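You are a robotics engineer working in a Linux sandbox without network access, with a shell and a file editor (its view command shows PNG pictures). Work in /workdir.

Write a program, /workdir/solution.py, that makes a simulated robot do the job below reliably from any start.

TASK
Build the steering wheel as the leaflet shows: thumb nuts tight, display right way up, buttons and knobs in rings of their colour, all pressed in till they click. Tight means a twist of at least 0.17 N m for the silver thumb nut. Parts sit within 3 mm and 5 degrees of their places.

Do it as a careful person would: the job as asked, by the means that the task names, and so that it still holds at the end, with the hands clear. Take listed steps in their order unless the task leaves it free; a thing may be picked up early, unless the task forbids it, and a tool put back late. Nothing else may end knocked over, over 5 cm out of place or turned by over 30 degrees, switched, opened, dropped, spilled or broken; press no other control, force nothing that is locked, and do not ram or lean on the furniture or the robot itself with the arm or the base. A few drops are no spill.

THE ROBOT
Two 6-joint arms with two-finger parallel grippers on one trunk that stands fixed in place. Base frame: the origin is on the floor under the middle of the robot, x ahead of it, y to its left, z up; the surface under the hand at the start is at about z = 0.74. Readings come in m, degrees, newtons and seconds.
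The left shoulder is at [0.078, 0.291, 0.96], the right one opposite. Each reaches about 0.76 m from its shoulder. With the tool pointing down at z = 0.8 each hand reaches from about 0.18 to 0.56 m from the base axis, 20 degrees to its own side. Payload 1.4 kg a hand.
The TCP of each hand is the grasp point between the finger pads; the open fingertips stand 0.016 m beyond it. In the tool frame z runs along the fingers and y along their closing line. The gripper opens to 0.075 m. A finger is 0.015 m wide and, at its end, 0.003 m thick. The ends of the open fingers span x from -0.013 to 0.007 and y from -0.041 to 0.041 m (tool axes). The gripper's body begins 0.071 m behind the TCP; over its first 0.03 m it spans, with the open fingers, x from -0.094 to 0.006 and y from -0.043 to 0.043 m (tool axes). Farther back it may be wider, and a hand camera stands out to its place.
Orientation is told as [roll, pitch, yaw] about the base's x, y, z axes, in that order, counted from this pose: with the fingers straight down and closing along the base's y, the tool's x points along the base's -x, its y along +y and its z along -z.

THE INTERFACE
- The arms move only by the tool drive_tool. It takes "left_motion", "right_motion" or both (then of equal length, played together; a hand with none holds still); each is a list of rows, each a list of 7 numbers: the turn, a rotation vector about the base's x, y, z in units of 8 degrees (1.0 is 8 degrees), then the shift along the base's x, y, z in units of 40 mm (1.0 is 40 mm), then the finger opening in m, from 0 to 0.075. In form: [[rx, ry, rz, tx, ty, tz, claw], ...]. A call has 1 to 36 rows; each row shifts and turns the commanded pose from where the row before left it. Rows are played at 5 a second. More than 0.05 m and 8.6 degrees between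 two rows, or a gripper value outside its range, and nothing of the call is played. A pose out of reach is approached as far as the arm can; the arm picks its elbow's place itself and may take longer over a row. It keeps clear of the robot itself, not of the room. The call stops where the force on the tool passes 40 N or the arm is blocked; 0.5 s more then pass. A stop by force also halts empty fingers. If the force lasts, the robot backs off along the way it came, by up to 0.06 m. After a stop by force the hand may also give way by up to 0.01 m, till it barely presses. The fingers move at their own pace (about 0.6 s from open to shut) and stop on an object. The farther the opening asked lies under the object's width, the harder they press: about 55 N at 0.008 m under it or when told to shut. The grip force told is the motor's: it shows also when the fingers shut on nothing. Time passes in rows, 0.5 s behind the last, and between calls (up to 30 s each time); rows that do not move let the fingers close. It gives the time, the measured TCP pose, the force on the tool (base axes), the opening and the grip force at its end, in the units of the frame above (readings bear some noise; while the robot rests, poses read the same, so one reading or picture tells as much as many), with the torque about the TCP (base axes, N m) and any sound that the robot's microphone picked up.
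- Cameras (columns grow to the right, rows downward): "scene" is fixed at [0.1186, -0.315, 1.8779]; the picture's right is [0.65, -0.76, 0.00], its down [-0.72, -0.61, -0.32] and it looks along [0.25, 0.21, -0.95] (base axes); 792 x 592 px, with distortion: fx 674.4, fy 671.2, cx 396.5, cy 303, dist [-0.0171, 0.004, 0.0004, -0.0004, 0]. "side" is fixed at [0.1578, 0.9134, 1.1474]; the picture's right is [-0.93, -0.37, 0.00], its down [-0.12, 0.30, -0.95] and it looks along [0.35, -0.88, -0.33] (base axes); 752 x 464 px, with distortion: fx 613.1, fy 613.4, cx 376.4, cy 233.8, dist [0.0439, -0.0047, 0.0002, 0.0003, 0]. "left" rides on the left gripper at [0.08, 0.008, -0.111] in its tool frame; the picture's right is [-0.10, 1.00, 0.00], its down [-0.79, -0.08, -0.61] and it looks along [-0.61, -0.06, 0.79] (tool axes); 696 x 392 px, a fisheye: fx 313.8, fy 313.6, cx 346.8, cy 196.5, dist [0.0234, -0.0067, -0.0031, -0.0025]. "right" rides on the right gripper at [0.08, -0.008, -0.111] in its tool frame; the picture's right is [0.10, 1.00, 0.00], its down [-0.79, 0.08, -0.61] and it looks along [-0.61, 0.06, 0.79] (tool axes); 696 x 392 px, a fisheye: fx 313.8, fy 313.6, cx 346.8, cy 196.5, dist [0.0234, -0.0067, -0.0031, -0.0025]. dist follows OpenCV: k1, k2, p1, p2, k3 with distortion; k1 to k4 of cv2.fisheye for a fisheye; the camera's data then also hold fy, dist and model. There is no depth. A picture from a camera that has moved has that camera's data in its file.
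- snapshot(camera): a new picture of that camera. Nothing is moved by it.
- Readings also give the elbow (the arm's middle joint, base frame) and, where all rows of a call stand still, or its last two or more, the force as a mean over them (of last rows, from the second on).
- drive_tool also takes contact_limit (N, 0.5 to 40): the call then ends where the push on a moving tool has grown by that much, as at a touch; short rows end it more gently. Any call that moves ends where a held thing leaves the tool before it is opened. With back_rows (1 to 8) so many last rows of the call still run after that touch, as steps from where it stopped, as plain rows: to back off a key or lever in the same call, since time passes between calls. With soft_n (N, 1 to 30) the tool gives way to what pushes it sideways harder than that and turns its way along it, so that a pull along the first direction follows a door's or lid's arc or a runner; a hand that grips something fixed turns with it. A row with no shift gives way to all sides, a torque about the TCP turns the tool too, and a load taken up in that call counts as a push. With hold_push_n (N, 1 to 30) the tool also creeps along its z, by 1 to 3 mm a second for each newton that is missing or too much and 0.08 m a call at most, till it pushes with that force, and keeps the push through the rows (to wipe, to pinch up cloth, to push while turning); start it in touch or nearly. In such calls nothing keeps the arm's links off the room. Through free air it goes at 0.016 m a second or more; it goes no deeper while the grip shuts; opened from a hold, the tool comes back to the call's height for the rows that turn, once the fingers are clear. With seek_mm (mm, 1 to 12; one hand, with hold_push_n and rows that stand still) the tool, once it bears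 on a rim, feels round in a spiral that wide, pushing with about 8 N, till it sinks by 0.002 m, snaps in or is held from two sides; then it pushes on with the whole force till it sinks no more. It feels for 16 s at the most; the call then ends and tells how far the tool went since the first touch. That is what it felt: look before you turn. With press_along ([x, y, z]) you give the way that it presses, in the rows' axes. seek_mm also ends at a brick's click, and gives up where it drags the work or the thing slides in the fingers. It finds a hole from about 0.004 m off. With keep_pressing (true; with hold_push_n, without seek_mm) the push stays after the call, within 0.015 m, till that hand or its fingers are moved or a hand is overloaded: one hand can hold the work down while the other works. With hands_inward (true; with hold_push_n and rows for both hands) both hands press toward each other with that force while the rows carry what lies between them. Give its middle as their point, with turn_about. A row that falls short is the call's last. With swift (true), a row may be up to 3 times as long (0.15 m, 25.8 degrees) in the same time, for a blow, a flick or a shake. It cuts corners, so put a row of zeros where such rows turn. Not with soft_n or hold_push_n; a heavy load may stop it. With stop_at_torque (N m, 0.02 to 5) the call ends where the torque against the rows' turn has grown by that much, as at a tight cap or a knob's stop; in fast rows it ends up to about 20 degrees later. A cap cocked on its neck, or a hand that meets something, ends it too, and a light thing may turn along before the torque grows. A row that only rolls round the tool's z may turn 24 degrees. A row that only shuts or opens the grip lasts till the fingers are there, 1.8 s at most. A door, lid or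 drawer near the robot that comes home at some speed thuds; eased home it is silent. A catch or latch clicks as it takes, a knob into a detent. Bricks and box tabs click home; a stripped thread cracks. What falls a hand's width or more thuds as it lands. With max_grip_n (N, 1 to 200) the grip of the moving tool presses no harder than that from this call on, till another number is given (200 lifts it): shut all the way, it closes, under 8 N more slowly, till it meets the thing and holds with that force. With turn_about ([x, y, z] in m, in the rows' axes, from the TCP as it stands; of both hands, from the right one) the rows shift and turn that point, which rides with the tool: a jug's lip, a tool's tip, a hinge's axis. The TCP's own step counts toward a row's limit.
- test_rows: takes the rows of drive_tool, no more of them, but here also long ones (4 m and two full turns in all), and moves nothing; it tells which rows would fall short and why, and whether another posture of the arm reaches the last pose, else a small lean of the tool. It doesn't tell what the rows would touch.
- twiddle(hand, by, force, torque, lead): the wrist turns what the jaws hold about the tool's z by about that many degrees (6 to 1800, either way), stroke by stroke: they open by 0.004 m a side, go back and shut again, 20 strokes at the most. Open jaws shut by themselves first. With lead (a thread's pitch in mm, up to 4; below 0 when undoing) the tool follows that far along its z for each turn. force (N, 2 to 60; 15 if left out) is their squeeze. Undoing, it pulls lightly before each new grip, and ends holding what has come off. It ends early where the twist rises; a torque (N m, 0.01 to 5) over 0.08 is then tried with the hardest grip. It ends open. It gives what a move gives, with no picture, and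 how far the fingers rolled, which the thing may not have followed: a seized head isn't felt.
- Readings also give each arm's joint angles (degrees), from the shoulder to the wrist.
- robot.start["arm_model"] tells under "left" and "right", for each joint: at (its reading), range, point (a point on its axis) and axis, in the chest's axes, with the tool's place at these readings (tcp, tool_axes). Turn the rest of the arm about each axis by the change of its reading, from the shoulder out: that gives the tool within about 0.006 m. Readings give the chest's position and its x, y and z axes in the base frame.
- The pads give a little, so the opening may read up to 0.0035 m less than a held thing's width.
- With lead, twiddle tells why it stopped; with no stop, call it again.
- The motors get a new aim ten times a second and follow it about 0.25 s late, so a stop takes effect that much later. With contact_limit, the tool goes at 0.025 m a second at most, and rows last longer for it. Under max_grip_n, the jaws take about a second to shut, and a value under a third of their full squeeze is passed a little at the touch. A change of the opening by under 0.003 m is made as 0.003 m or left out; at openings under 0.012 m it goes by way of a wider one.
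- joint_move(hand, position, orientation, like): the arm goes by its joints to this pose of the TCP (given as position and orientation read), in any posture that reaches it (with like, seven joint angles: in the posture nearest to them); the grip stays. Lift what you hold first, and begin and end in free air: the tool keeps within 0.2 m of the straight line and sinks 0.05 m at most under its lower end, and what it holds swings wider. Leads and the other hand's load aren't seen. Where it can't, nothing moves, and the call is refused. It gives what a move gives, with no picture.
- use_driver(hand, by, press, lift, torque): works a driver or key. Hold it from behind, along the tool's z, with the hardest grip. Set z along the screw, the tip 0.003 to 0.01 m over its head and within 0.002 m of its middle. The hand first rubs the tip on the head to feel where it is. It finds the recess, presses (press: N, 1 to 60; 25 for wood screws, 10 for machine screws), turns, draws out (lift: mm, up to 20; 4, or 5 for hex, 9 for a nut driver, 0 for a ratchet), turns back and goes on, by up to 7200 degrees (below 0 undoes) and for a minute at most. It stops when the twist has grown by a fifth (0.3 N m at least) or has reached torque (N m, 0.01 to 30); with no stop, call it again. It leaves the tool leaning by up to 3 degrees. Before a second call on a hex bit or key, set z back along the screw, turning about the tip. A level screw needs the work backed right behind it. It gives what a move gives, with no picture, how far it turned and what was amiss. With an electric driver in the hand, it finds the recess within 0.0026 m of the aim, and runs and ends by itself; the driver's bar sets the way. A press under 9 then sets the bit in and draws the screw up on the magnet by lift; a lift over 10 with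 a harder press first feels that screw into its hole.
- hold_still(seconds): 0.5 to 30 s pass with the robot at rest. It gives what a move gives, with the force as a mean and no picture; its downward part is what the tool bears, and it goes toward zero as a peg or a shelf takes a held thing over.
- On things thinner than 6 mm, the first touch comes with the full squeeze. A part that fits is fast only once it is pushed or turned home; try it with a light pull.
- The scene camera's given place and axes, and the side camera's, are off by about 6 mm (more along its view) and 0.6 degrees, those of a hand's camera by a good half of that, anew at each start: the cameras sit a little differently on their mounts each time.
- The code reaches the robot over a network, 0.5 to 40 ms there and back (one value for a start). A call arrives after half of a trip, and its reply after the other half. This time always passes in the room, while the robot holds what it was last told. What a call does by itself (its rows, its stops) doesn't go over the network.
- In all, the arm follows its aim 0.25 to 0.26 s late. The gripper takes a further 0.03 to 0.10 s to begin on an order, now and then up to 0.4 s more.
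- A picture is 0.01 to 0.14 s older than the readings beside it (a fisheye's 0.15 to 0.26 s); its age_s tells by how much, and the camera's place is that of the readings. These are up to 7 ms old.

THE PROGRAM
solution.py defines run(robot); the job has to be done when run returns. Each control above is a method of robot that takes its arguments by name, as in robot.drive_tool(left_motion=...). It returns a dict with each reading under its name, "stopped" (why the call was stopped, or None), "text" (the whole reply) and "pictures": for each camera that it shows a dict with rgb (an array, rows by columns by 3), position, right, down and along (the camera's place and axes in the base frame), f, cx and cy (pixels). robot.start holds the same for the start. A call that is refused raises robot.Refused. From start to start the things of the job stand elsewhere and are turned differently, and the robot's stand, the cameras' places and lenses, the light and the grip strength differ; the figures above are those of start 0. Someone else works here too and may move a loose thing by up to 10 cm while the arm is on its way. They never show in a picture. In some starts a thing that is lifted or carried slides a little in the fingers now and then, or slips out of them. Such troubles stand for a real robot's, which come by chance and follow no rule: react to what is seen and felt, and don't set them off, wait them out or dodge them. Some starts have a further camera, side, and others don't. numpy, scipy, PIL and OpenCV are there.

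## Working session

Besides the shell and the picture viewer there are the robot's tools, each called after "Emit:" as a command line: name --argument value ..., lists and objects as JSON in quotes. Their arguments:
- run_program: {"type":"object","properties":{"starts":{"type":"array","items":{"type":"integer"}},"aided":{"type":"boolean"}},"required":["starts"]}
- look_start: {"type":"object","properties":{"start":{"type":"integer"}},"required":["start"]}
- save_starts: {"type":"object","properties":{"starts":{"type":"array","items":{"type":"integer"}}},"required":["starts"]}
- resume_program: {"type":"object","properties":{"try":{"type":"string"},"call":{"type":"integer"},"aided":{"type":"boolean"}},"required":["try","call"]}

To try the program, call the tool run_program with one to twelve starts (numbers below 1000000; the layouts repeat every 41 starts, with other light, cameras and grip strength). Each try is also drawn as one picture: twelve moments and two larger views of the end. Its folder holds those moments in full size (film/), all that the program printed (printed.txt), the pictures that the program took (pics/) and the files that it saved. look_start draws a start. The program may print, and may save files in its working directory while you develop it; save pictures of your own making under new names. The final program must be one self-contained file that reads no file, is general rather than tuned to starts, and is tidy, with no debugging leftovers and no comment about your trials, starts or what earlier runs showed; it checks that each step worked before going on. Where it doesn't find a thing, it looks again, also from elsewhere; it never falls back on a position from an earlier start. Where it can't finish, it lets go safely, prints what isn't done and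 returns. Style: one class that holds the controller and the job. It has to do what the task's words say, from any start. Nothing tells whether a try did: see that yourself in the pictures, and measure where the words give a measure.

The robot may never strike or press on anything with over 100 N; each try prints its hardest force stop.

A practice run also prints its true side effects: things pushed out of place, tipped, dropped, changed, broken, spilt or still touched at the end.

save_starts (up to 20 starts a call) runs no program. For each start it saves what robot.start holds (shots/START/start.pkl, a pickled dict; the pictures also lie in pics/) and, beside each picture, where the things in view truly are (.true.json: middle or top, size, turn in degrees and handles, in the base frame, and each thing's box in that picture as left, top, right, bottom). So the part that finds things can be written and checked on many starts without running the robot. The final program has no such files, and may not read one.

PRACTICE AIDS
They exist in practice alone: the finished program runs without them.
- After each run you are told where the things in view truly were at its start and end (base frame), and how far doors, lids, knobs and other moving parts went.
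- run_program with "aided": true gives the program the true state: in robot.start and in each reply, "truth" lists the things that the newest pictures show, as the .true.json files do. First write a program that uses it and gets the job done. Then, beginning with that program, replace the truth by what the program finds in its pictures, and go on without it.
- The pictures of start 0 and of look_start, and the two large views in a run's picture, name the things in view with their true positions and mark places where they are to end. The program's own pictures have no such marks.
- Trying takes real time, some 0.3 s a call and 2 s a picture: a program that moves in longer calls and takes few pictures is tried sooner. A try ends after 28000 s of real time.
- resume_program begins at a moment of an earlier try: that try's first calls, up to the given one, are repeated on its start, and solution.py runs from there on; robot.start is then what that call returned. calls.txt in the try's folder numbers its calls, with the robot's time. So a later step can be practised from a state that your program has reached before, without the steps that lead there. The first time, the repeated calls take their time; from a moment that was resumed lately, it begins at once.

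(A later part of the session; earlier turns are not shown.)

```bash
cd /workdir && cat src/p3_vision.py src/p4_arm.py
```

```text
# ---------------------------------------------------------------- pictures

def to_pixels(picture, points):
    """Pixels of points that are given in the camera's frame."""
    x, y, z = np.moveaxis(np.asarray(points, float), -1, 0)
    k = picture.get("dist", np.zeros(5))
    if picture.get("model") == "fisheye":
        radius = np.hypot(x, y) + 1e-12
        angle = np.minimum(np.arctan2(radius, z), 1.45)
        a2 = angle * angle
        scale = angle * (1 + a2 * (k[0] + a2 * (k[1] + a2 * (k[2] + a2 * k[3])))) / radius
        u, v = x * scale, y * scale
    else:
        a, b = x / np.maximum(z, 1e-3), y / np.maximum(z, 1e-3)
        r2 = np.minimum(a * a + b * b, 2.0)
        scale = 1 + r2 * (k[0] + r2 * (k[1] + r2 * k[4]))
        u = a * scale + 2 * k[2] * a * b + k[3] * (r2 + 2 * a * a)
        v = b * scale + k[2] * (r2 + 2 * b * b) + 2 * k[3] * a * b
    return np.stack([picture["f"] * u + picture["cx"], picture.get("fy", picture["f"]) * v + picture["cy"]], -1)


def told_camera(picture):
    return pose(picture["position"], np.array([picture["right"], picture["down"], picture["along"]], float).T)


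def in_picture(picture, pixels, border=3):
    rows, columns = picture["rgb"].shape[:2]
    u, v = pixels[..., 0], pixels[..., 1]
    inside = (u > border) & (v > border) & (u < columns - 1 - border) & (v < rows - 1 - border)
    if picture.get("model") == "fisheye":
        inside &= np.hypot(u - picture["cx"], v - picture["cy"]) < 0.485 * columns - border
    return inside


def sample(image, pixels):
    flat = pixels.reshape(pixels.shape[0], -1, 2).astype(np.float32)
    values = cv2.remap(image, flat[..., 0], flat[..., 1], cv2.INTER_LINEAR, borderMode=cv2.BORDER_REPLICATE)
    return values.reshape(pixels.shape[:-1] + image.shape[2:])


def along_loop(loop, spacing):
    """Evenly spaced points on a closed polygon, and their directions."""
    edges = np.roll(loop, -1, axis=0) - loop
    lengths = np.linalg.norm(edges, axis=1)
    ends = np.cumsum(lengths)
    count = max(int(ends[-1] / spacing), 8)
    run = (np.arange(count) + 0.5) * ends[-1] / count
    which = np.searchsorted(ends, run)
    directions = edges[which] / lengths[which, None]
    return loop[which] + directions * (run - ends[which] + lengths[which])[:, None], directions


def hidden(eye, points, planes, margin):
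    """Which points lie behind the convex solid with these planes, grown by margin."""
    room = margin - planes[:, :3] @ eye - planes[:, 3]
    slope = (points - eye) @ planes[:, :3].T
    with np.errstate(divide="ignore", invalid="ignore"):
        crossing = room / slope
    enter = np.where(slope < 0, crossing, 0.0).max(1)
    leave = np.where(slope >= 0, crossing, np.inf).min(1)
    distance = np.linalg.norm(points - eye, axis=1)
    return (enter < leave) & (enter < 1 - 2.5 * max(margin, 0) / distance)


def visible_edges(shape, eye):
    """Points on the edges of a shape that an eye (in its frame) sees: place, direction and contrast."""
    found = []
    for feature in shape:
        kind, corners = feature["kind"], feature["points"]
        if feature["contrast"] is None:
            continue
        spacing = np.linalg.norm(corners.mean(0) - eye) * feature["spacing"]
        if kind == "solid":
            look = unit(corners.mean(0) - eye)
            across = unit(np.cross(look, np.eye(3)[np.argmin(abs(look))]))
            rays = corners - eye
            flat = np.stack([rays @ across, rays @ np.cross(across, look)], 1) / np.maximum(rays @ look, 1e-3)[:, None]
            points, directions = along_loop(corners[ConvexHull(flat).vertices], spacing)
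        else:
            points, directions = along_loop(corners, spacing)
            if np.cross(corners, np.roll(corners, -1, axis=0)).sum(0) @ (eye - corners.mean(0)) < 0:
                continue
            if kind == "wall":
                facing = np.einsum("ij,ij->i", np.cross(directions, UP), eye - points) > 0
                points = points - np.outer(facing * feature["depth"], UP)
        keep = np.ones(len(points), bool)
        for other in shape:
            if other["kind"] == "solid" and other is not feature:
                keep &= ~hidden(eye, points, other["planes"], -0.4 * MM)
        found.append((points[keep], directions[keep], np.broadcast_to(feature["contrast"], (keep.sum(), 2, 3))))
    if not found:
        return np.zeros((0, 3)), np.zeros((0, 3)), np.zeros((0, 2, 3))
    return tuple(np.concatenate(column) for column in zip(*found))


def edge_table(view, shape, T, screens, reach):
    """Searches across each visible edge of a shape at pose T for steps of the expected contrast.

    Gives how each edge point moves across its edge with the pose and with a swelling of all outlines
    (pixels), and the offsets and weights of the steps that were found.
    """
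    picture, to_camera = view["picture"], inverse(view["camera"])
    eye = view["camera"][:3, 3]
    points, directions, contrast = visible_edges(shape, carry(inverse(T), eye))
    points, directions = carry(T, points), directions @ T[:3, :3].T
    pixels = to_pixels(picture, carry(to_camera, points))
    keep = in_picture(picture, pixels, 4)
    for planes in screens:
        keep &= ~hidden(eye, points, planes, 1.2 * MM)
    points, directions, contrast, pixels = points[keep], directions[keep], contrast[keep], pixels[keep]
    if len(points) < 6:
        return None
    rate = np.stack([to_pixels(picture, carry(to_camera, points + 1e-5 * axis)) - pixels for axis in np.eye(3)], 2) / 1e-5
    tangent = unit(np.einsum("ijk,ik->ij", rate, directions))
    outward = np.stack([-tangent[:, 1], tangent[:, 0]], 1)
    push = np.einsum("ij,ijk->ik", outward, rate)
    jacobian = np.column_stack([push, np.cross(points - T[:3, 3], push), np.ones(len(points))])
    run = np.arange(-reach - 2, reach + 3)
    spots = pixels[:, None] + run[None, :, None] * outward[:, None]
    colours = sum(sample(view["image"], spots + side * tangent[:, None]) for side in (-1.2, 0, 1.2)) / 3
    steepness = np.linalg.norm(colours[:, 2:] - colours[:, :-2], axis=2)
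    before, here, after = steepness[:, :-2], steepness[:, 1:-1], steepness[:, 2:]
    peak = (here > before) & (here >= after) & in_picture(picture, spots[:, 2:-2], 2)
    offsets = run[2:-2] + np.clip(0.5 * (before - after) / np.minimum(before - 2 * here + after, -1e-9), -0.5, 0.5)
    logs = np.log(colours + 0.04)
    strength = np.einsum("ijk,ilk->ijl", logs[:, :-4] - logs[:, 4:], contrast).max(2)
    weights = peak * np.clip(1.4 * strength - 0.4, 0, 1)
    return {"jacobian": jacobian, "offsets": offsets, "weights": weights, "points": points,
            "pixels": pixels, "outward": outward, "keep": keep}


def settle_edges(table, prior, lag, widths):
    """The pose step that lays the edges on their likeliest steps, in ever narrower windows."""
    jacobian, step = table["jacobian"], np.zeros(7)
    swelling = np.diag([0, 0, 0, 0, 0, 0, 1.0])
    for width in widths:
        misses = table["offsets"] - (jacobian @ step)[:, None]
        belief = table["weights"] * np.exp(-0.5 * (misses / width) ** 2)
        total = belief.sum(1)
        trust = total / (total + 0.15)
        aims = (belief * table["offsets"]).sum(1) / (total + 1e-9)
        weight = trust / max(width, 1.0) ** 2
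        information = jacobian.T @ (jacobian * weight[:, None]) + swelling
        step = np.linalg.solve(information + np.pad(prior, (0, 1)), jacobian.T @ (weight * aims) + np.r_[prior @ lag, 0])
    information = information[:6, :6] - np.outer(information[:6, 6], information[6, :6]) / information[6, 6]
    return step[:6], information, trust


def fit_shape(view, shape, T, spread, screens=(), reach=8, start=None):
    """Fits a shape to a picture; T is where it is expected, and spread the covariance of that.

    Gives the pose, what the picture tells of it, and the share of the edge points that were found.
    """
    prior = inverse(spread)
    fitted = T if start is None else start
    for span in (reach, max(reach // 2, 3), 3):
        table = edge_table(view, shape, fitted, screens, span)
        if table is None:
            return {"pose": T, "information": np.zeros((6, 6)), "share": 0.0, "count": 0}
        widths = np.geomspace(max(span / 2.5, 0.8), 0.8, 6)
        step, information, trust = settle_edges(table, prior, step_between(fitted, T), widths)
        fitted = nudge(fitted, step)
    return {"pose": fitted, "information": information, "share": float(trust.mean() / 0.85), "count": len(trust)}


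def make_view(picture, camera, solids=()):
    """A picture with its camera's pose, and a mask of the pixels that these solids leave open."""
    image = np.asarray(picture["rgb"], np.float32) / 255
    mask = in_picture(picture, np.stack(np.indices(image.shape[:2])[::-1], -1)).astype(np.float32)
    for body in solids:
        corners = carry(inverse(camera), body["points"])
        points = np.linspace(corners[:, None], corners[None], 6).reshape(-1, 3)
        if (points[:, 2] > 0.02).any():
            pixels = to_pixels(picture, points[points[:, 2] > 0.02])
            cv2.fillConvexPoly(mask, cv2.convexHull(np.clip(pixels, -5000, 5000).round().astype(np.int32)), 0)
    return {"picture": picture, "camera": camera, "open": mask, "image": cv2.GaussianBlur(image, (0, 0), 0.6)}


# ---------------------------------------------------------------- the arms

TOOL_DOWN = np.diag([-1.0, 1.0, -1.0, 1.0])
UPPER_ARM, FOREARM, FOREARM_BEND = 0.264, math.hypot(0.245, 0.06), math.atan2(0.06, 0.245)
LINKS = ((shift(), "z"), (shift(0.02), "y"), (shift(z=UPPER_ARM), "y"), (shift(0.245, 0, 0.06), "y"), (shift(0.074), "z"), (shift(), "x"))
WRIST_TO_TOOL = pose((0.1663, 0, -0.044), [[0, 0, 1], [0, 1, 0], [-1, 0, 0]])
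LOWEST_ANGLES = np.radians([-100, -80, -70, -84, -80, -114])
HIGHEST_ANGLES = np.radians([100, 110, 62, 84, 80, 114])
PAD = np.array([0.0, 0.0, 9 * MM])
FINGER_TIPS = np.array([(x, y, 17) for x in (7.5, -7) for y in (3, -3)]) * MM
WIDE_OPEN, SPARE = 0.075, 0.013


def side_of(hand):
    return 1.0 if hand == "left" else -1.0


def other(hand):
    return HANDS[hand == "left"]


def shoulder_of(hand):
    return np.array([0.06, 0.3 * side_of(hand), 0.96])


def tool_pose(position, yaw, pitch, roll=0.0):
    """A tool that points down; with a positive pitch its fingers lean away from its camera, and roll tilts their closing line."""
    return pose(position) @ spin("z", yaw) @ spin("x", roll) @ spin("y", -pitch) @ TOOL_DOWN


def arm_pose(hand, angles):
    """The tool's pose at these joint angles, and a point and the direction of each joint's axis."""
    T, axes = pose(shoulder_of(hand)), []
    for (link, axis), angle in zip(LINKS, np.degrees(angles).T):
        T = T @ link @ spin(axis, angle)
        axes.append((T[..., :3, 3], T[..., :3, "xyz".index(axis)]))
    return T @ WRIST_TO_TOOL, axes


def arm_angles(hand, poses):
    """The joint angles for one tool pose or many; beyond its reach the arm is stretched."""
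    wrist = poses @ inverse(WRIST_TO_TOOL)
    x, y, z = np.moveaxis(wrist[..., :3, 3] - shoulder_of(hand), -1, 0)
    swing = np.arctan2(y, x)
    cos, sin = np.cos(swing)[..., None], np.sin(swing)[..., None]
    out = cos * wrist[..., 0, :3] + sin * wrist[..., 1, :3]
    across = cos * wrist[..., 1, :3] - sin * wrist[..., 0, :3]
    up = wrist[..., 2, :3]
    lean, dip = np.arcsin(np.clip(across[..., 0], -1, 1)), np.arctan2(-up[..., 0], out[..., 0])
    roll = np.arctan2(-across[..., 2], across[..., 1])
    far, high = np.hypot(x, y) - 0.02 - 0.074 * np.cos(dip), z + 0.074 * np.sin(dip)
    bend = np.arccos(np.clip((far ** 2 + high ** 2 - UPPER_ARM ** 2 - FOREARM ** 2) / (2 * UPPER_ARM * FOREARM), -1, 1))
    lift = np.arctan2(far, high) - np.arctan2(FOREARM * np.sin(bend), UPPER_ARM + FOREARM * np.cos(bend))
    elbow = bend + FOREARM_BEND - math.pi / 2
    return np.stack([swing, lift, elbow, dip - lift - elbow, lean, roll], -1)


def joint_room(angles):
    """Degrees to the nearest limit of a joint."""
    return np.degrees(np.minimum(angles - LOWEST_ANGLES, HIGHEST_ANGLES - angles).min(-1))


def told_tool(reply, hand):
    matrix = Rotation.from_euler("xyz", reply[hand + "_orientation"], degrees=True).as_matrix()
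    return pose(reply[hand + "_position"], matrix) @ TOOL_DOWN


def finger_edges(opening):
    """The outlines of the fingers as their own camera sees them."""
    outline = np.array([(7, 22.1, -48), (7, 18, -38), (7, 11.2, -22), (7, 6.7, -10), (7, 4.65, 3), (7, 2.8, 13), (7, 1.2, 14.7),
                        (4.5, 0, 15.5), (-5.8, 0, 13), (-17.4, 0.1, 0), (-36.1, 1.4, -20)]) * MM + (0, opening / 2, 0)
    return [{"kind": "mark", "points": points, "contrast": (-0.7, -0.7, 0), "spacing": 0.008}
            for points in (outline, outline[::-1] * (1, -1, 1))]


def gripper_solids(opening):
    finger = np.array([(7, 0, 16), (-4, 0, 16), (7, 2.5, 16), (-4, 2.5, 16), (7, 0, -62), (7, 28, -62), (-75, 0, -62), (-75, 26, -62)])
    finger = finger + (0, opening / 2 / MM, 0)
    return [solid(finger), solid(finger * (1, -1, 1)), prism(rectangle(-94, 12, -70, 70), -90, -56)]


def link_solids(axes):
    """The upper arm, the forearm and the wrist, from the joints' axes."""
    joints = [axes[index][0] / MM for index in (1, 2, 3, 4)]
    return [solid(np.concatenate([ball(50, 0)[::3] / MM + end for end in ends])) for ends in zip(joints, joints[1:])]


def gripper_points(opening):
    """Points on the fingers, and points on the gripper's body, its camera and the wrist."""
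    half = opening / 2 / MM
    sections = ((17, -7, 3), (8, -11, 4), (0, -17, 5), (-10, -26, 7), (-22, -38, 11), (-38, -58, 18), (-55, -90, 28))
    fingers = [(x, side * (half + y), z) for z, back, thick in sections for side in (1, -1)
               for x, y in ((7.5, 0), (7.5, thick), ((7 + back) / 2, thick), (back, 0), (back, thick / 2))]
    body = [(x, y, -62) for x in (-94, -40, 12) for y in (-45, -15, 15, 45)]
    body += [(x, y, z) for x in (-94, 12) for y in (-45, 0, 45) for z in (-80, -100, -145, -190)]
    body += [(x, y, z) for x in (70, 103) for y in (-22, 0, 22) for z in (-104, -137)] + [(40, 0, -125)]
    return np.array(fingers) * MM, np.array(body) * MM


def touching(leans):
    """These leans of the tool, shifted so that its shut fingers touch the origin from above."""
    tips = carry(leans, FINGER_TIPS)
    weights = np.exp(-tips[..., 2:] / MM)
    return pose(-(tips * weights).sum(1) / weights.sum(1)) @ leans


def box_around(points, yaw=0.0, faces=()):
    """The planes of an eight-sided column up to the top of these points, cut by further faces."""
    angles = np.radians(yaw + 45 * np.arange(8))
    normals = np.array([*np.stack([np.cos(angles), np.sin(angles), np.zeros(8)], 1), UP, *faces])
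    return {"planes": np.column_stack([normals, -(points @ normals.T).max(0)]), "middle": points.mean(0),
            "size": np.linalg.norm(points - points.mean(0), axis=1).max()}


def clearance(poses, points, boxes, enough=0.05):
    """For each of many poses, how far these points that ride on it stay off the boxes."""
    gaps = np.full(len(poses), enough)
    extent = np.linalg.norm(points, axis=1).max()
    for box in boxes:
        near = np.linalg.norm(poses[:, :3, 3] - box["middle"], axis=1) < box["size"] + extent + enough
        planes = (box["planes"] @ poses[near]).astype(np.float32)
        heights = planes[..., :3] @ points.T.astype(np.float32) + planes[..., 3:]
        gaps[near] = np.minimum(gaps[near], heights.max(1).min(1))
    return gaps


def lowest(poses, points):
    return (poses[:, 2, :3] @ points.T).min(1) + poses[:, 2, 3]


ROBOT_BOXES = [box_around(at_height(rectangle(-0.2, 0.16, -0.45, 0.45), 0.862)), box_around(at_height(circle(0, 0, 0.06), 1.6))]
ROBOT_BOXES += [box_around(at_height(circle(*shoulder_of(hand)[:2], 0.075), 1.03)) for hand in HANDS]
```

```bash
cd /workdir && cat src/p5_parts.py
```

```text
# ---------------------------------------------------------------- the things of the job
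# The jig's frame has its origin on the table under the hub, x to the right and y away from the robot.
# A part's frame has its origin on the face that comes to rest, with z up.

TABLE = 0.74
STUDS = ((27, 10), (-27, 10), (0, -26))
STUD_TIP = 82
DARK = np.array([-0.7, -0.7, -0.7])
SILVER = ((0.8, 0.8, 1.2), (-7, 0, 7))
WOOD = (5, 0, -5)
RINGS = {"white": (-62, 36), "blue": (62, 36), "yellow": (-65, 72), "orange": (65, 72), "red": (-98, 62),
         "green": (98, 62), "purple": (-54, -36), "gold": (54, -36)}
KNOBS = ("purple", "gold")
BUTTONS = tuple(colour for colour in RINGS if colour not in KNOBS)
CLICKING = ("button", "knob", "display", "grip")
RING_CONTRAST = {"red": (2, 0, 0), "yellow": (0.9, 0.9, 0), "white": (0.5, 0.5, 0.5), "green": (0, 2, 0),
                 "orange": (1.4, 0, 0), "blue": (0, 0, 2), "purple": (1, 0, 1.5), "gold": (0.9, 0.9, 0)}
CAP_CONTRAST = {"red": (2, -2, 0), "yellow": (0.7, 0.7, -1.4), "white": SILVER, "green": (-2, 2, 0),
                "orange": (1.3, 0, -1.3), "blue": (-1, 0, 1), "purple": (0, -1.5, 1.5), "gold": (0.7, 0.7, -1.4)}
ANY_TURN = tuple(range(0, 360, 15))


def holes(centres, radius, z, contrast=(-1, -1, -1)):
    return [mark(circle(x, y, radius), z, contrast, 0.005) for x, y in centres]


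def box_outline(half_x, half_y, radius):
    return rounded(rectangle(radius - half_x, half_x - radius, radius - half_y, half_y - radius), radius)


def turned_body(profile, contrast):
    """A convex body of revolution from pairs of radius and height."""
    return solid(np.concatenate([at_height(circle(0, 0, radius), z) for radius, z in profile]), contrast, 0.005)


def lying(height, axis="y", tilt=0.0, odds=1.0):
    """A way to rest on a level top, and how readily it is believed."""
    return shift(z=height * MM) @ spin(axis, tilt), odds


def pinches(outline, yaws, most_slant):
    """Where two fingers can pinch a convex outline: middle, yaw, width, and the friction angle that it takes."""
    points, tangents = along_loop(at_height(outline, 0), 0.5)
    found = []
    for yaw in yaws:
        frame = spin("z", yaw)[:2, :2]
        flat, normals = points[:, :2] @ frame, np.cross(tangents, UP)[:, :2] @ frame
        middle = (flat[:, 0].min() + flat[:, 0].max()) / 2
        for along in middle + np.arange(-42, 43, 2.0):
            covered = np.flatnonzero(abs(flat[:, 0] - along) < 5)
            if not flat[:, 0].min() + 7 < along < flat[:, 0].max() - 7:
                continue
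            nearness = 0.03 * abs(flat[covered, 0] - along)
            first, second = covered[np.argmax(flat[covered, 1] - nearness)], covered[np.argmin(flat[covered, 1] + nearness)]
            line = unit(flat[first] - flat[second])
            slant = math.degrees(math.acos(np.clip(min(line @ normals[first], -line @ normals[second]), -1, 1)))
            width = flat[first, 1] - flat[second, 1]
            if slant <= most_slant and width < 65:
                found.append((frame @ (along, (flat[first, 1] + flat[second, 1]) / 2), yaw, width, slant))
    return found


def holds(places, lows, pitches=np.arange(-28, 57, 4)):
    """Tool poses for these pinches at all pitches, with the fingers' lowest point at each of the heights; the first is the best."""
    index, low, pitch = combinations(range(len(places)), lows, pitches)
    x, y, yaw, width, slant = np.array([(*middle, *more) for middle, *more in places])[index.astype(int)].T
    leans = tool_pose((0, 0, 0), yaw, pitch) @ pose(-PAD)
    return {"poses": shift(x * MM, y * MM, low * MM - lowest(leans, FINGER_TIPS)) @ leans, "widths": width * MM,
            "fault": slant / 50 + np.hypot(x, y) / 400 + (pitch - 8) ** 2 / 4000 + (low != lows[0]), "lying": np.zeros(len(x), bool)}


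def some(ways, chosen):
    return {key: column[chosen] for key, column in ways.items()}


def overhang(ways):
    """How far the fingertips of these holds reach under the part's lower face."""
    return np.maximum(abs(ways["poses"][:, 2, 1]) * ways["widths"] / 2 - lowest(ways["poses"], FINGER_TIPS), 0.0)


def one_way(T, width):
    return {"poses": T[None], "widths": np.array([width])}


def outline_holds(outline, low, yaws):
    """For each yaw, the pinches that take the least friction, near the middle and towards both ends."""
    best = {}
    for place in pinches(outline, yaws, 36):
        key = place[1], round(place[0][0] / 24)
        cost = place[3] + 0.1 * abs(place[0][0] - 24 * key[1])
        if key not in best or cost < best[key][0]:
            best[key] = cost, place
    return holds([place for _, place in best.values()], [low])


def round_holds(radius, height, low):
    """Ways to hold a round part that stands, and one that lies with its x downward; the steepest of these can seat it."""
    yaw, pitch = np.array([(0, pitch) for pitch in range(54, 111, 4)] + [(180, -pitch) for pitch in range(46, 103, 4)]).T
    leans, steep = tool_pose((0, 0, 0), yaw, pitch), (0 < pitch) & (pitch < 78)
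    tips, z = carry(leans, FINGER_TIPS), height / 2 * MM - carry(leans, [PAD])[:, 0, 2]
    z = np.where(steep, np.maximum(z, 1.2 * MM - tips[..., 2].min(1)), z)
    on_its_side = {"poses": shift((radius - 1.8) * MM - tips[..., 0].max(1), 0, z) @ leans, "widths": np.full(len(z), 2 * radius * MM),
                   "fault": 0.3 + steep * (pitch - 64) ** 2 / 4000, "lying": np.ones(len(z), bool)}
    return joined(holds([((0, 0), yaw, 2 * radius, 0) for yaw in ANY_TURN], [low]), on_its_side)


def long_holds(width):
    return holds([((x, 0), yaw, width, abs(x)) for x in (0, -12, 12) for yaw in (0, 180)], [2.5])


def leaning_holds(width, height, overlap=3.8):
    """Pinches from the foot of a block's near side to its far upper edge, for a hand that leans to reach far."""
    roll, yaw, pitch = combinations(range(4, 23, 2), (0, 180), range(-28, 57, 4))
    cos, sin = np.cos(np.radians(roll)), np.sin(np.radians(roll))
    foot = np.minimum((height * cos - width * sin - overlap) / cos, 2.5)
    near, far = np.maximum(foot, 0) * sin - width / 2 * cos, width / 2 * cos + height * sin
    poses = spin("x", roll) @ shift(0, (near + far) / 2 * MM, (width / 2 * sin + foot * cos) * MM) @ touching(tool_pose((0, 0, 0), yaw, pitch))
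    return {"poses": poses, "widths": (far - near) * MM, "fault": 0.2 + (roll / 25) ** 2 + (pitch - 8) ** 2 / 8000, "lying": np.zeros(len(roll), bool)}


def joined(*tables):
    return {key: np.concatenate([ways[key] for ways in tables]) for key in tables[0]}


def rough_holds(item, T, floor):
    """Pinches on a part at T from any side and at a slant; it turns square to the pads as they shut."""
    yaw, pitch, roll = combinations(range(0, 360, 6), range(-36, 55, 9), range(-30, 31, 6))
    poses = tool_pose(carry(T, item["core"]), yaw, pitch, roll) @ pose(-PAD)
    along, _, up = np.degrees(np.arcsin(np.minimum(abs(poses[:, :3, 1] @ T[:3, :3]), 1.0))).T
    if is_round(item):
        slant, fit = np.minimum(up, 90 - up) / 90, (abs(roll) < 20) & (yaw % 12 == 0)
    else:
        slant, fit = (along / 45) ** 2 + (up / 20) ** 2, (along < 54) & (up < 19)
    poses, fault = poses[fit], (slant + (pitch - 8) ** 2 / 4000 + roll ** 2 / 1500)[fit]
    ends = np.array([point for point in corners_of(item["shape"]) if point[0] >= 0])
    skin = np.linspace(ends, ends * (-1, 1, 1), int(ends[:, 0].max() / 0.0015)).reshape(-1, 3)
    x, y, z = np.moveaxis(carry(inverse(poses) @ T, skin), -1, 0)

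    def extent(between):
        return np.where(between, y, -1.0).max(1), np.where(between, y, 1.0).min(1)

    high, low = extent(abs(x) < 8 * MM)
    poses, widths = poses @ shift(y=(high + low) / 2), high - low
    tips = lowest(poses, FINGER_TIPS) - abs(poses[:, 2, 1]) * np.minimum(widths + SPARE, WIDE_OPEN) / 2
    back = np.maximum(floor + 1.2 * MM - tips, 0.0) / -poses[:, 2, 2]
    high, low = extent((abs(x) < 8 * MM) & (z + back[:, None] < 13.5 * MM))
    ways = {"poses": inverse(T) @ poses @ shift(z=-back), "widths": widths, "fault": fault}
    return some(ways, (widths < WIDE_OPEN - 0.007) & (high - low > widths - 1.5 * MM))


def thing(name, shape, paint, around, rests, turns=(0,), **more):
    """A thing's edges, its colours, points just off it, its ways to rest and the turns that leave it the same."""
    return {"name": name, "shape": shape, "paint": paint, "halo": around, "turns": turns,
            "rests": [T for T, _ in rests], "odds": [odds for _, odds in rests], "proud": 0.0, "lay": [0], **more}


def jig():
    base, hub, label = rectangle(-139.8, 139.8, -85.1, 39.5), circle(0, 0, 37, 48), rectangle(-30.3, 30.3, -82.9, -69.4)
    shape = [wall(base, 0, 7, (-2.2, 0, 1.2)), mark(label, 7, (1.6, 0.4, -0.6)), mark(hub, 40, SILVER),
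             prism(base, 0, 6.8), prism(circle(0, 0, 36.5), 34, 39.8), prism(circle(0, 0, 27), 7, 34)]
    shape += [prism(circle(x, -52.4, 6), 7, 58, ((1.5, 1, 0), (-5, 0, 6))) for x in (-105.4, 105.4)]
    shape += [prism(circle(x, y, 3, 8), 40, STUD_TIP) for x, y in STUDS]
    shape += [prism(circle(x, y, 6.5, 8), 7, 10) for x in (-128, 128) for y in (-74, 28)]
    paint = [patch(base, 7, "grey", 1, 4, [circle(0, 0, 50), label]), patch(hub, 40, "white", 0.6)]
    return thing("jig", shape, paint, halo(base, 3, (6, 12, 20)), [lying(0)], top=(base, 7, "grey"))


def board(name, half_x, half_y, height, radius, centres, sockets, covered=()):
    """A wooden board with holes that parts stand in."""
    outline = rectangle(-half_x, half_x, -half_y, half_y)
    shape = [prism(outline, 0, height, WOOD, 0.02)] + holes(centres, radius, height)
    return thing(name, shape, [patch(outline, height, "wood", 1, 3, covered)], halo(outline, height / 2, (7, 13, 22)),
                 [lying(0)], top=(outline, height, "wood"),
                 sockets=[(kind, shift(x * MM, y * MM, height * MM) @ spin("z", yaw)) for kind, x, y, yaw in sockets])


def rack():
    centres = [(x, 0) for x in range(-120, 121, 48)]
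    return board("rack", 140, 20, 18, 6.3, centres, [("button", x, y, 0) for x, y in centres])


def tray():
    centres = [(-95, 20), (-95, -20), (-37, 20), (-37, -20), (35, 32), (85, 32), (30, -32), (90, -32)]
    sockets = [("grip", -95, 0, 90), ("grip", -37, 0, 90), ("display", 60, 32, 0), ("knob", 30, -32, 0), ("knob", 90, -32, 0)]
    return board("tray", 120, 60, 12, 3.8, centres, sockets, [rectangle(15, 105, 5, 60)])


def leaflet():
    sheet, rest = rectangle(-210, 210, 0, 297), lying(3, "x", 60)
    panels = [rectangle(112, 190, 18, 68), rectangle(20, 85, 28, 68), rectangle(-185, -125, 212, 232), rectangle(125, 178, 216, 238)]
    bench, _, _ = patch(rectangle(-210, 210, -30, 0), 1, "bench")
    paint = [patch(panel, 0, "dark") for panel in panels] + [patch(sheet, 0, "paper", 2, 4, panels)]
    return thing("leaflet", [prism(sheet, -4, 0, SILVER, 0.02)], paint + [(carry(inverse(rest[0]), bench), "bench", 2)],
                 halo(panels[0], 0, 12), [rest], ground="paper")


def paddle_bar():
    outline = mirrored([(8.8, -37.7), (14.3, -35.3), (34.1, -18.6), (39.2, -15.1), (46.6, -12.8), (76, -10), (78.3, -32.8),
                        (80.9, -34.9), (95.3, -30.4), (97.8, -22.8), (97.9, 24.8), (95.4, 32.7), (81.7, 37), (78.4, 36.3),
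                        (76.5, 16.5), (37.4, 22)])
    pieces = (rectangle(-98, -77, -34, 36), rectangle(77, 98, -34, 36), rectangle(-77, 77, -11, 19),
              np.array([(-38, -11), (-10, -37), (10, -37), (38, -11)]))
    shape = [wall(outline, 0, 4, (-0.9, 0, 0.9), 0.012)] + holes(STUDS, 3.45, 4, (1.2, 0, -1.2))
    lobes = [((x, y), yaw, 20, 0) for x in (-87.5, 87.5) for y in (-23, 27) for yaw in (90, -90)]
    return thing("paddle bar", shape + [prism(piece, 0.5, 3.9) for piece in pieces], [patch(outline, 4, "blue")],
                 halo(outline, 2, (4, 8)), [lying(22), lying(0, odds=0.8)], kind="plate", depth=(STUD_TIP - 40) * MM, seat=shift(z=40 * MM),
                 holds=holds(lobes, [-5, 0.7]), lay=[], blocks=rectangle(-60, 60, -40, 40))


def wheel_plate():
    outline = mirrored([(39.4, -61.8), (74.8, -62), (88.6, -63.2), (100.5, -65.7), (110.5, -67.4), (119.8, -63.4), (128, -56.7),
                        (130.3, -44.9), (130.9, -9.3), (130.2, 28.2), (128.1, 52.1), (121.5, 66.7), (112.2, 80.4),
                        (97.2, 85.7), (78.8, 89.1), (39.4, 89.7)])
    shape, paint = [wall(outline, 0, 4, DARK), prism(outline * 0.98, 0.5, 3.9)], [patch(outline, 4, "black", 1, 4)]
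    for colour, (x, y) in RINGS.items():
        outer, inner = (14.5, 10.9) if colour in KNOBS else (11.25, 7.4)
        contrast = np.array(RING_CONTRAST[colour])
        shape += [mark(circle(x, y, outer, 32), 4, contrast), mark(circle(x, y, inner, 32), 4, -contrast)]
        paint.append((at_height(circle(x, y, (outer + inner) / 2, 10), 4) * MM, colour, 0.06))
    rims = [((x, -8), yaw, 29.5, 0) for x in (-115, 115) for yaw in (90, -90)]
    return thing("wheel plate", shape, paint, halo(outline, 2, (5, 10, 18)), [lying(22), lying(0, odds=0.8)], top=(outline, 4, "black"),
                 kind="plate", depth=(STUD_TIP - 58) * MM, seat=shift(z=58 * MM), holds=holds(rims, [-5, 0.7]), lay=[], blocks=rectangle(-60, 60, -40, 40))


def triangle(name, colour, height, seat, low):
    outline = rounded(STUDS, 9.25, 24)
    if colour == "white":
        shape = [mark(outline, height, SILVER, 0.008), prism(outline, 0, height)]
    else:
        shape = [prism(outline, 0, height, (1.2, -1.2, 0), 0.008)]
    yaws = [side + offset for side in (0, 53.1, 126.9, 180, 233.1, 306.9) for offset in (-24, -12, 0, 12, 24)]
    return thing(name, shape + holes(STUDS, 3.35, height), [patch(outline, height, colour, 1, 2, [circle(*stud, 3) for stud in STUDS])],
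                 halo(outline, height * 0.7, 6), [lying(0)], top=(outline, height, colour), kind="plate",
                 depth=(STUD_TIP - seat) * MM, seat=shift(z=seat * MM), holds=outline_holds(outline, low, yaws))


def thumb_nut(number):
    outline = circle(0, 0, 11, 24)
    shape = [mark(outline, 12.5, SILVER, 0.005), prism(outline, 0, 12.5)] + holes([(0, 0)], 3.1, 12.5)
    paint = [patch(outline, 12.5, "white", 1, 1.5, [circle(0, 0, 3.5)]), patch(circle(0, 0, 1.6), 12.2, "dark", 0.4, 0)]
    return thing(f"thumb nut {number + 1}", shape, paint, halo(outline, 8, 7), [lying(0), lying(11, "y", 90, 0.75)], ANY_TURN,
                 kind="nut", depth=11 * MM, proud=6 * MM, seat=shift(*np.r_[STUDS[number], 70] * MM), holds=round_holds(11, 12.5, 2.5),
                 core=6.3 * MM * UP, lay=[0, 1])


def button(colour):
    shape = [turned_body([(9, 0), (9, 9.3), (6, 13.1)], CAP_CONTRAST[colour]),
             turned_body([(4.7, -12.1), (5.55, -11), (5.55, 0)], (-1, -1, 0))]
    return thing(colour + " button", shape, [(ball(6, 6.5), colour, 1), (ball(3.3, -7.5), "dark", 0.5)], ball(17, 6.5),
                 [lying(9, "y", 90), lying(8.6, "y", 73), lying(12.1, odds=0.85), lying(13.1, "y", 180, 0.8)], ANY_TURN,
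                 kind="button", depth=12 * MM, proud=1 * MM, seat=shift(*np.r_[RINGS[colour], 62] * MM), holds=round_holds(9, 9.3, 2),
                 core=4.7 * MM * UP)


def knob(colour):
    shape = [turned_body([(11.1, 0), (11.1, 11.3), (8.6, 14)], CAP_CONTRAST[colour]), prism(circle(0, 0, 4, 8), -8, 0)]
    paint = [patch(circle(0, 0, 11), 7, colour)]
    return thing(colour + " knob", shape, paint, ball(20, 7), [lying(8), lying(11.1, "y", 90, 0.75), lying(8.4, "y", 49, 0.75), lying(14, "y", 180, 0.75)], ANY_TURN,
                 kind="knob", depth=8 * MM, proud=1 * MM, seat=shift(*np.r_[RINGS[colour], 62] * MM), holds=round_holds(11, 11.3, 2.5),
                 core=5.7 * MM * UP, lay=[0, 1])


def display():
    outline, screen = box_outline(41, 21.5, 3), rectangle(-35.3, 35.3, -16.3, 10.9)
    shape = [prism(outline, 0, 15.5, (-0.7, -0.7, 0), 0.025), mark(screen, 15.5, (0, 1, 0), 0.006)]
    paint = [patch(screen, 15.5, "screen"), patch(outline, 15.5, "dark", 1, 1.2, [screen])]
    return thing("display", shape + [prism(circle(x, 0, 3, 8), -8, 0) for x in (-25, 25)], paint, halo(outline, 10, 5),
                 [lying(8), lying(7.3, "x", 23, 0.85), lying(7.3, "x", -23, 0.85)],
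                 kind="display", depth=8 * MM, proud=1.5 * MM, seat=shift(0, 62 * MM, 62 * MM),
                 holds=joined(long_holds(44), leaning_holds(44, 16)), core=8 * MM * UP)


def grip(side):
    corner = 7 * unit(np.array([(1, 0, 0), (0, 1, 0), (0, 0, 1), (1, 1, 1), *itertools.permutations((0.87, 0.5, 0))]))
    body = np.concatenate([(corner + (39, 7, 3)) * signs for signs in itertools.product((1, -1), repeat=3)]) + 10 * UP
    shape = [solid(body, ((-1.5, 0, 0.7), (1.2, 1.2, 1.2)), 0.008)] + [prism(circle(x, 0, 2.8, 8), -8, 0) for x in (-20, 20)]
    outline = box_outline(46, 14, 3)
    return thing(side + " grip", shape, [patch(outline, 10, "rubber", 1, 3)], halo(outline, 8, 7), [lying(8), lying(7, "x", 42, 0.9)], (0, 180),
                 kind="grip", depth=8 * MM, proud=1.5 * MM, seat=shift(-116 * MM * side_of(side), -10 * MM, 62 * MM) @ spin("z", 90),
                 holds=long_holds(28), core=10 * MM * UP)


def make_fixtures():
    return [jig(), rack(), tray(), leaflet()]


def make_parts():
    """The parts in the leaflet's order, each with its seat on the jig and the ways to hold it."""
    plates = [paddle_bar(), triangle("spacer", "white", 14, 44, 3), wheel_plate(), triangle("clamp plate", "red", 8, 62, 1.2)]
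    return (plates + [thumb_nut(number) for number in range(3)] + [button(colour) for colour in BUTTONS]
            + [knob(colour) for colour in KNOBS] + [display()] + [grip(side) for side in HANDS])


def corners_of(shape):
    return np.concatenate([feature["points"] for feature in shape])


def middle_of(item):
    return item["paint"][0][0].mean(0)


def is_round(item):
    return item["turns"] is ANY_TURN


def lies(item, T):
    """Whether a round part is on its side."""
    return is_round(item) & (abs(T[..., 2, 2]) < 0.75)


def squared(item, T, width):
    """A part's pose T in the tool's frame once the fingers have shut to this width; None if that fits none of its holds."""
    ways = item["holds"]
    misfit = abs(ways["widths"] - 1 * MM - width)
    if misfit.min() > 2 * MM:
        return None
    if is_round(item):
        T = T @ spin("z", heading(T[1, :2]) - 90)
        T = T @ spin("z", 180 * (T[2, 0] < 0))
    lines = ways["poses"][:, :3, 1] @ T[:3, :3].T
    apart = np.linalg.norm(carry(T @ ways["poses"], [PAD])[:, 0] - PAD, axis=1)
    best = np.argmin(np.arccos(np.clip(lines[:, 1], -1, 1)) + 10 * apart + 0.25 * (misfit / MM) ** 2)
    axis = np.cross(lines[best], (0, 1, 0))
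    T = pose(PAD, turn(unit(axis) * math.atan2(np.linalg.norm(axis), lines[best, 1]))) @ pose(-PAD) @ T
    return shift(y=-(T @ ways["poses"][best])[1, 3]) @ T


def boxes_of(shape, T):
    """Boxes around the solids of a shape."""
    yaw, faces = heading(T[:3, 1]), [T[:3, 2]] * int(0.1 < T[2, 2] < 0.99)
    return [box_around(carry(T, feature["points"]), yaw, faces) for feature in shape if feature["kind"] == "solid"]
```

```bash
cd /workdir && cat src/p6_find.py
```

```text
# ---------------------------------------------------------------- finding things by their colours
# A tint is the logarithm of brightness, of red over green and of green over blue, less those of the bench.

TINT_AXES = np.array([[1 / 3, 1, 0], [1 / 3, -1, 1], [1 / 3, 0, -1]], np.float32)
TINTS = {"bench": ((-0.1, 0, 0), (0.35, 0.04, 0.06)), "wood": ((-0.2, 0.17, 0.22), (0.3, 0.07, 0.1)),
         "white": ((0.12, -0.075, -0.17), (0.3, 0.05, 0.07)), "grey": ((-0.6, -0.14, -0.28), (0.3, 0.08, 0.12)),
         "black": ((-1.1, -0.07, -0.19), (0.3, 0.08, 0.12)), "screen": ((0, -0.2, -0.06), (0.35, 0.06, 0.09)),
         "red": ((-0.75, 0.95, -0.08), (0.35, 0.25, 0.15)), "yellow": ((-0.5, 0.14, 0.88), (0.35, 0.1, 0.25)),
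         "green": ((-0.68, -0.69, 0.33), (0.35, 0.25, 0.2)),
         "orange": ((-0.53, 0.51, 0.44), (0.35, 0.14, 0.18)), "blue": ((-0.57, -0.45, -0.73), (0.35, 0.16, 0.2)),
         "purple": ((-0.59, 0.38, -0.95), (0.35, 0.18, 0.28))}
IN_SOCKET, SOCKET_ODDS = -1, 1.25
GRID_STEP = 3 * MM
GRID = np.stack(np.meshgrid(np.arange(-0.05, 0.95, GRID_STEP), np.arange(-0.9, 0.7, GRID_STEP), [TABLE]), -1)[:, :, 0]


def seen_at(view, image, points):
    """What an image of the view holds at these points of the room."""
    return sample(image, to_pixels(view["picture"], carry(inverse(view["camera"]), points)))


def tints_of(view):
    tints = np.log(view["image"] + 0.03) @ TINT_AXES
    points = GRID[40:-60:4, 70:-60:4]
    samples = seen_at(view, tints, points).reshape(-1, 3)
    areas = seen_at(view, view["open"], points).ravel() / np.linalg.norm(points.reshape(-1, 3) - view["camera"][:3, 3], axis=1) ** 3
    bench = np.array([-0.55, 0.13, 0.3])
    for width in (2.0, 1.5, 1.0, 0.7, 0.5, 0.5):
        weights = areas * np.exp(-0.5 * (((samples - bench) / (width * np.array([0.3, 0.04, 0.06]))) ** 2).sum(1)) + 1e-30
        bench = weights @ samples / weights.sum()
    return tints - bench.astype(np.float32)


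def colours_of(view):
    """For each colour, an image of how surely each pixel shows it."""
    if "colours" not in view:
        tints = tints_of(view)
        likeness = {name: np.exp(-0.5 * (((tints - mean) / width) ** 2).sum(2)) for name, (mean, width) in TINTS.items()}
        total = sum(likeness.values()) + 0.01
        maps = {name: (view["open"] * image / total).astype(np.float32) for name, image in likeness.items()}
        maps["dark"] = np.clip(-2.5 * tints[..., 0] - 0.6, 0, 1) * (maps["grey"] + maps["black"] + maps["bench"] + maps["white"])
        maps["paper"] = maps["white"] + maps["grey"] / 2
        maps["rubber"] = maps["grey"] + maps["black"]
        golden = np.clip((cv2.GaussianBlur(tints[..., 1], (0, 0), 1.0) - 0.09) / 0.06, 0, 1) / 2
        maps["gold"], maps["yellow"] = maps["yellow"] * (0.5 + golden), maps["yellow"] * (1 - golden)
        view["colours"] = maps
    return view["colours"]


def paint_score(view, item, poses, floors, grounds):
    """How well a view shows a thing's colours at these poses, on floors of these heights and colours."""
    def project(points):
        points = carry(poses, points)
        return to_pixels(view["picture"], carry(inverse(view["camera"]), points)), points[..., 2] > floors[:, None]

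    colours, matching, seen, whole = colours_of(view), 0.0, 1e-6, 1e-6
    for points, colour, weight in item["paint"]:
        pixels, showing = project(points)
        weights = showing * weight / len(points)
        matching += (sample(colours[colour], pixels) * weights).sum(1)
        seen, whole = seen + (sample(view["open"], pixels) * weights).sum(1), whole + weights.sum(1)
    pixels, _ = project(item["halo"])
    around, ground = sample(view["open"], pixels).sum(1) + 1e-6, sample(colours["bench"], pixels).sum(1)
    for colour in set(grounds) - {"bench"}:
        ground += sample(colours[colour], pixels).sum(1) * (grounds == colour)
    spill = sample(colours[item["paint"][0][1]], pixels).sum(1) / around
    in_sight = np.minimum(np.minimum(seen / whole, around / pixels.shape[1]) / 0.55, 1.0)
    return (matching / seen - spill) * np.minimum(0.5 + ground / around, 1.0) * in_sight ** 0.7


def blobs(view, item, size, near, screens):
    """The places a little over the bench behind which a patch of the thing's colour and size shows."""
    points, cells = GRID + 0.012 * UP, size / GRID_STEP
    flat = seen_at(view, colours_of(view)[item["paint"][0][1]], points)
    strength = cv2.GaussianBlur(flat, (0, 0), 0.35 * cells) - cv2.GaussianBlur(flat, (0, 0), 0.9 * cells)
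    peaks = (strength >= cv2.dilate(strength, np.ones((int(cells) | 1,) * 2))) & (strength > 0.04)
    if near is not None:
        peaks &= np.linalg.norm(points[..., :2] - near[0][:2], axis=2) < near[1] + size
    places = points[peaks][np.argsort(-strength[peaks])]
    for planes in screens:
        places = places[~hidden(view["camera"][:3, 3], places, planes, 0.0)]
    return places[:12]


def top_under(point, tops):
    """The height and the colour of what lies under a point."""
    found = [(T[2, 3] + height * MM, colour) for T, (outline, height, colour) in tops
             if cv2.pointPolygonTest(outline.astype(np.float32), tuple(carry(inverse(T), point)[:2] / MM), False) >= 0]
    return max(found, default=(TABLE, "bench"))


def first_guesses(view, item, places, tops):
    """A thing in all its rests and turns on the lines of sight to these places: pose, floor, its colour, and rest."""
    eye, guesses = view["camera"][:3, 3], []
    for place, (rest, resting) in itertools.product(places, enumerate(item["rests"])):
        centre = carry(resting, middle_of(item))
        yaws = (0,) if is_round(item) and abs(resting[2, 2]) > 0.99 else ANY_TURN
        for floor in {TABLE, *(T[2, 3] + top[1] * MM for T, top in tops)}:
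            point = eye + (place - eye) * (floor + centre[2] - eye[2]) / (place[2] - eye[2])
            height, ground = top_under(point, tops)
            if height == floor:
                guesses += [(shift(*point[:2], floor) @ spin("z", yaw) @ shift(*-centre[:2]) @ resting,
                             floor, item.get("ground", ground), rest) for yaw in yaws]
    return guesses


def sightings(view, item, tops=(), sockets=(), near=None, screens=()):
    """The likeliest poses of a thing in a view, best first: it rests on the bench or on a top, or stands in a socket."""
    middle, size = middle_of(item), np.linalg.norm(item["halo"] - item["halo"].mean(0), axis=1).mean()
    guesses = first_guesses(view, item, blobs(view, item, size, near, screens), tops)
    guesses += [(T, T[2, 3], top_under(T[:3, 3], tops)[1], IN_SOCKET) for T in sockets]
    if not guesses:
        return []
    poses, floors, grounds, rests = (np.array(column) for column in zip(*guesses))
    axes = np.concatenate([np.zeros((1, 3)), np.eye(3), -np.eye(3)])
    rounds = [(np.array(list(itertools.product(np.linspace(-0.7, 0.7, 5 if size > 0.06 else 0), np.linspace(-0.7, 0.7, 5), [0]))
                        + [(0, 0, 0)]), 0.1)]
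    rounds += [(axes * stride, min(0.04 / stride, 0.7)) for stride in np.geomspace(0.25, 0.02, 16)]
    for (moves, alike), keep in zip(rounds, np.geomspace(240, 30, len(rounds)).astype(int)):
        tried = np.repeat(poses[:, None], len(moves), axis=1)
        pivots, free = poses[:, :3, :3] @ middle, (rests != IN_SOCKET) | (moves.max() < 0.06)
        across = unit(poses[:, :3, 1] * (1, 1, 0))
        for index, (x, y, yaw) in enumerate(moves):
            twist = turn(UP * yaw)
            tried[free, index, :3, :3] = twist @ poses[free, :3, :3]
            tried[free, index, :3, 3] += (pivots - pivots @ twist.T + size * (x * np.cross(across, UP) + y * across))[free]
        scores = paint_score(view, item, tried.reshape(-1, 4, 4), floors.repeat(len(moves)), grounds.repeat(len(moves)))
        scores = scores.reshape(len(poses), -1) * np.array(item["odds"] + [SOCKET_ODDS])[rests, None]
        order = np.argsort(-scores.max(1))[:2 * keep]
        poses, scores = tried[order, scores.argmax(1)[order]], scores.max(1)[order]
        floors, grounds, rests = floors[order], grounds[order], rests[order]
        centres = poses[:, :3, :3] @ middle + poses[:, :3, 3]
        same = (np.linalg.norm(centres[:, None] - centres, axis=2) < size / 3) & (rests[:, None] == rests)
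        same &= np.einsum("aij,bij->ab", poses[:, :3, :3], poses[:, :3, :3]) > 1 + 2 * math.cos(alike)
        order = np.flatnonzero(~np.tril(same, -1).any(1))[:keep]
        poses, scores, floors, grounds, rests = poses[order], scores[order], floors[order], grounds[order], rests[order]
    return [{"pose": T, "paint": score, "rest": rest} for T, score, rest in zip(poses, scores, rests) if score > 0.25]
```

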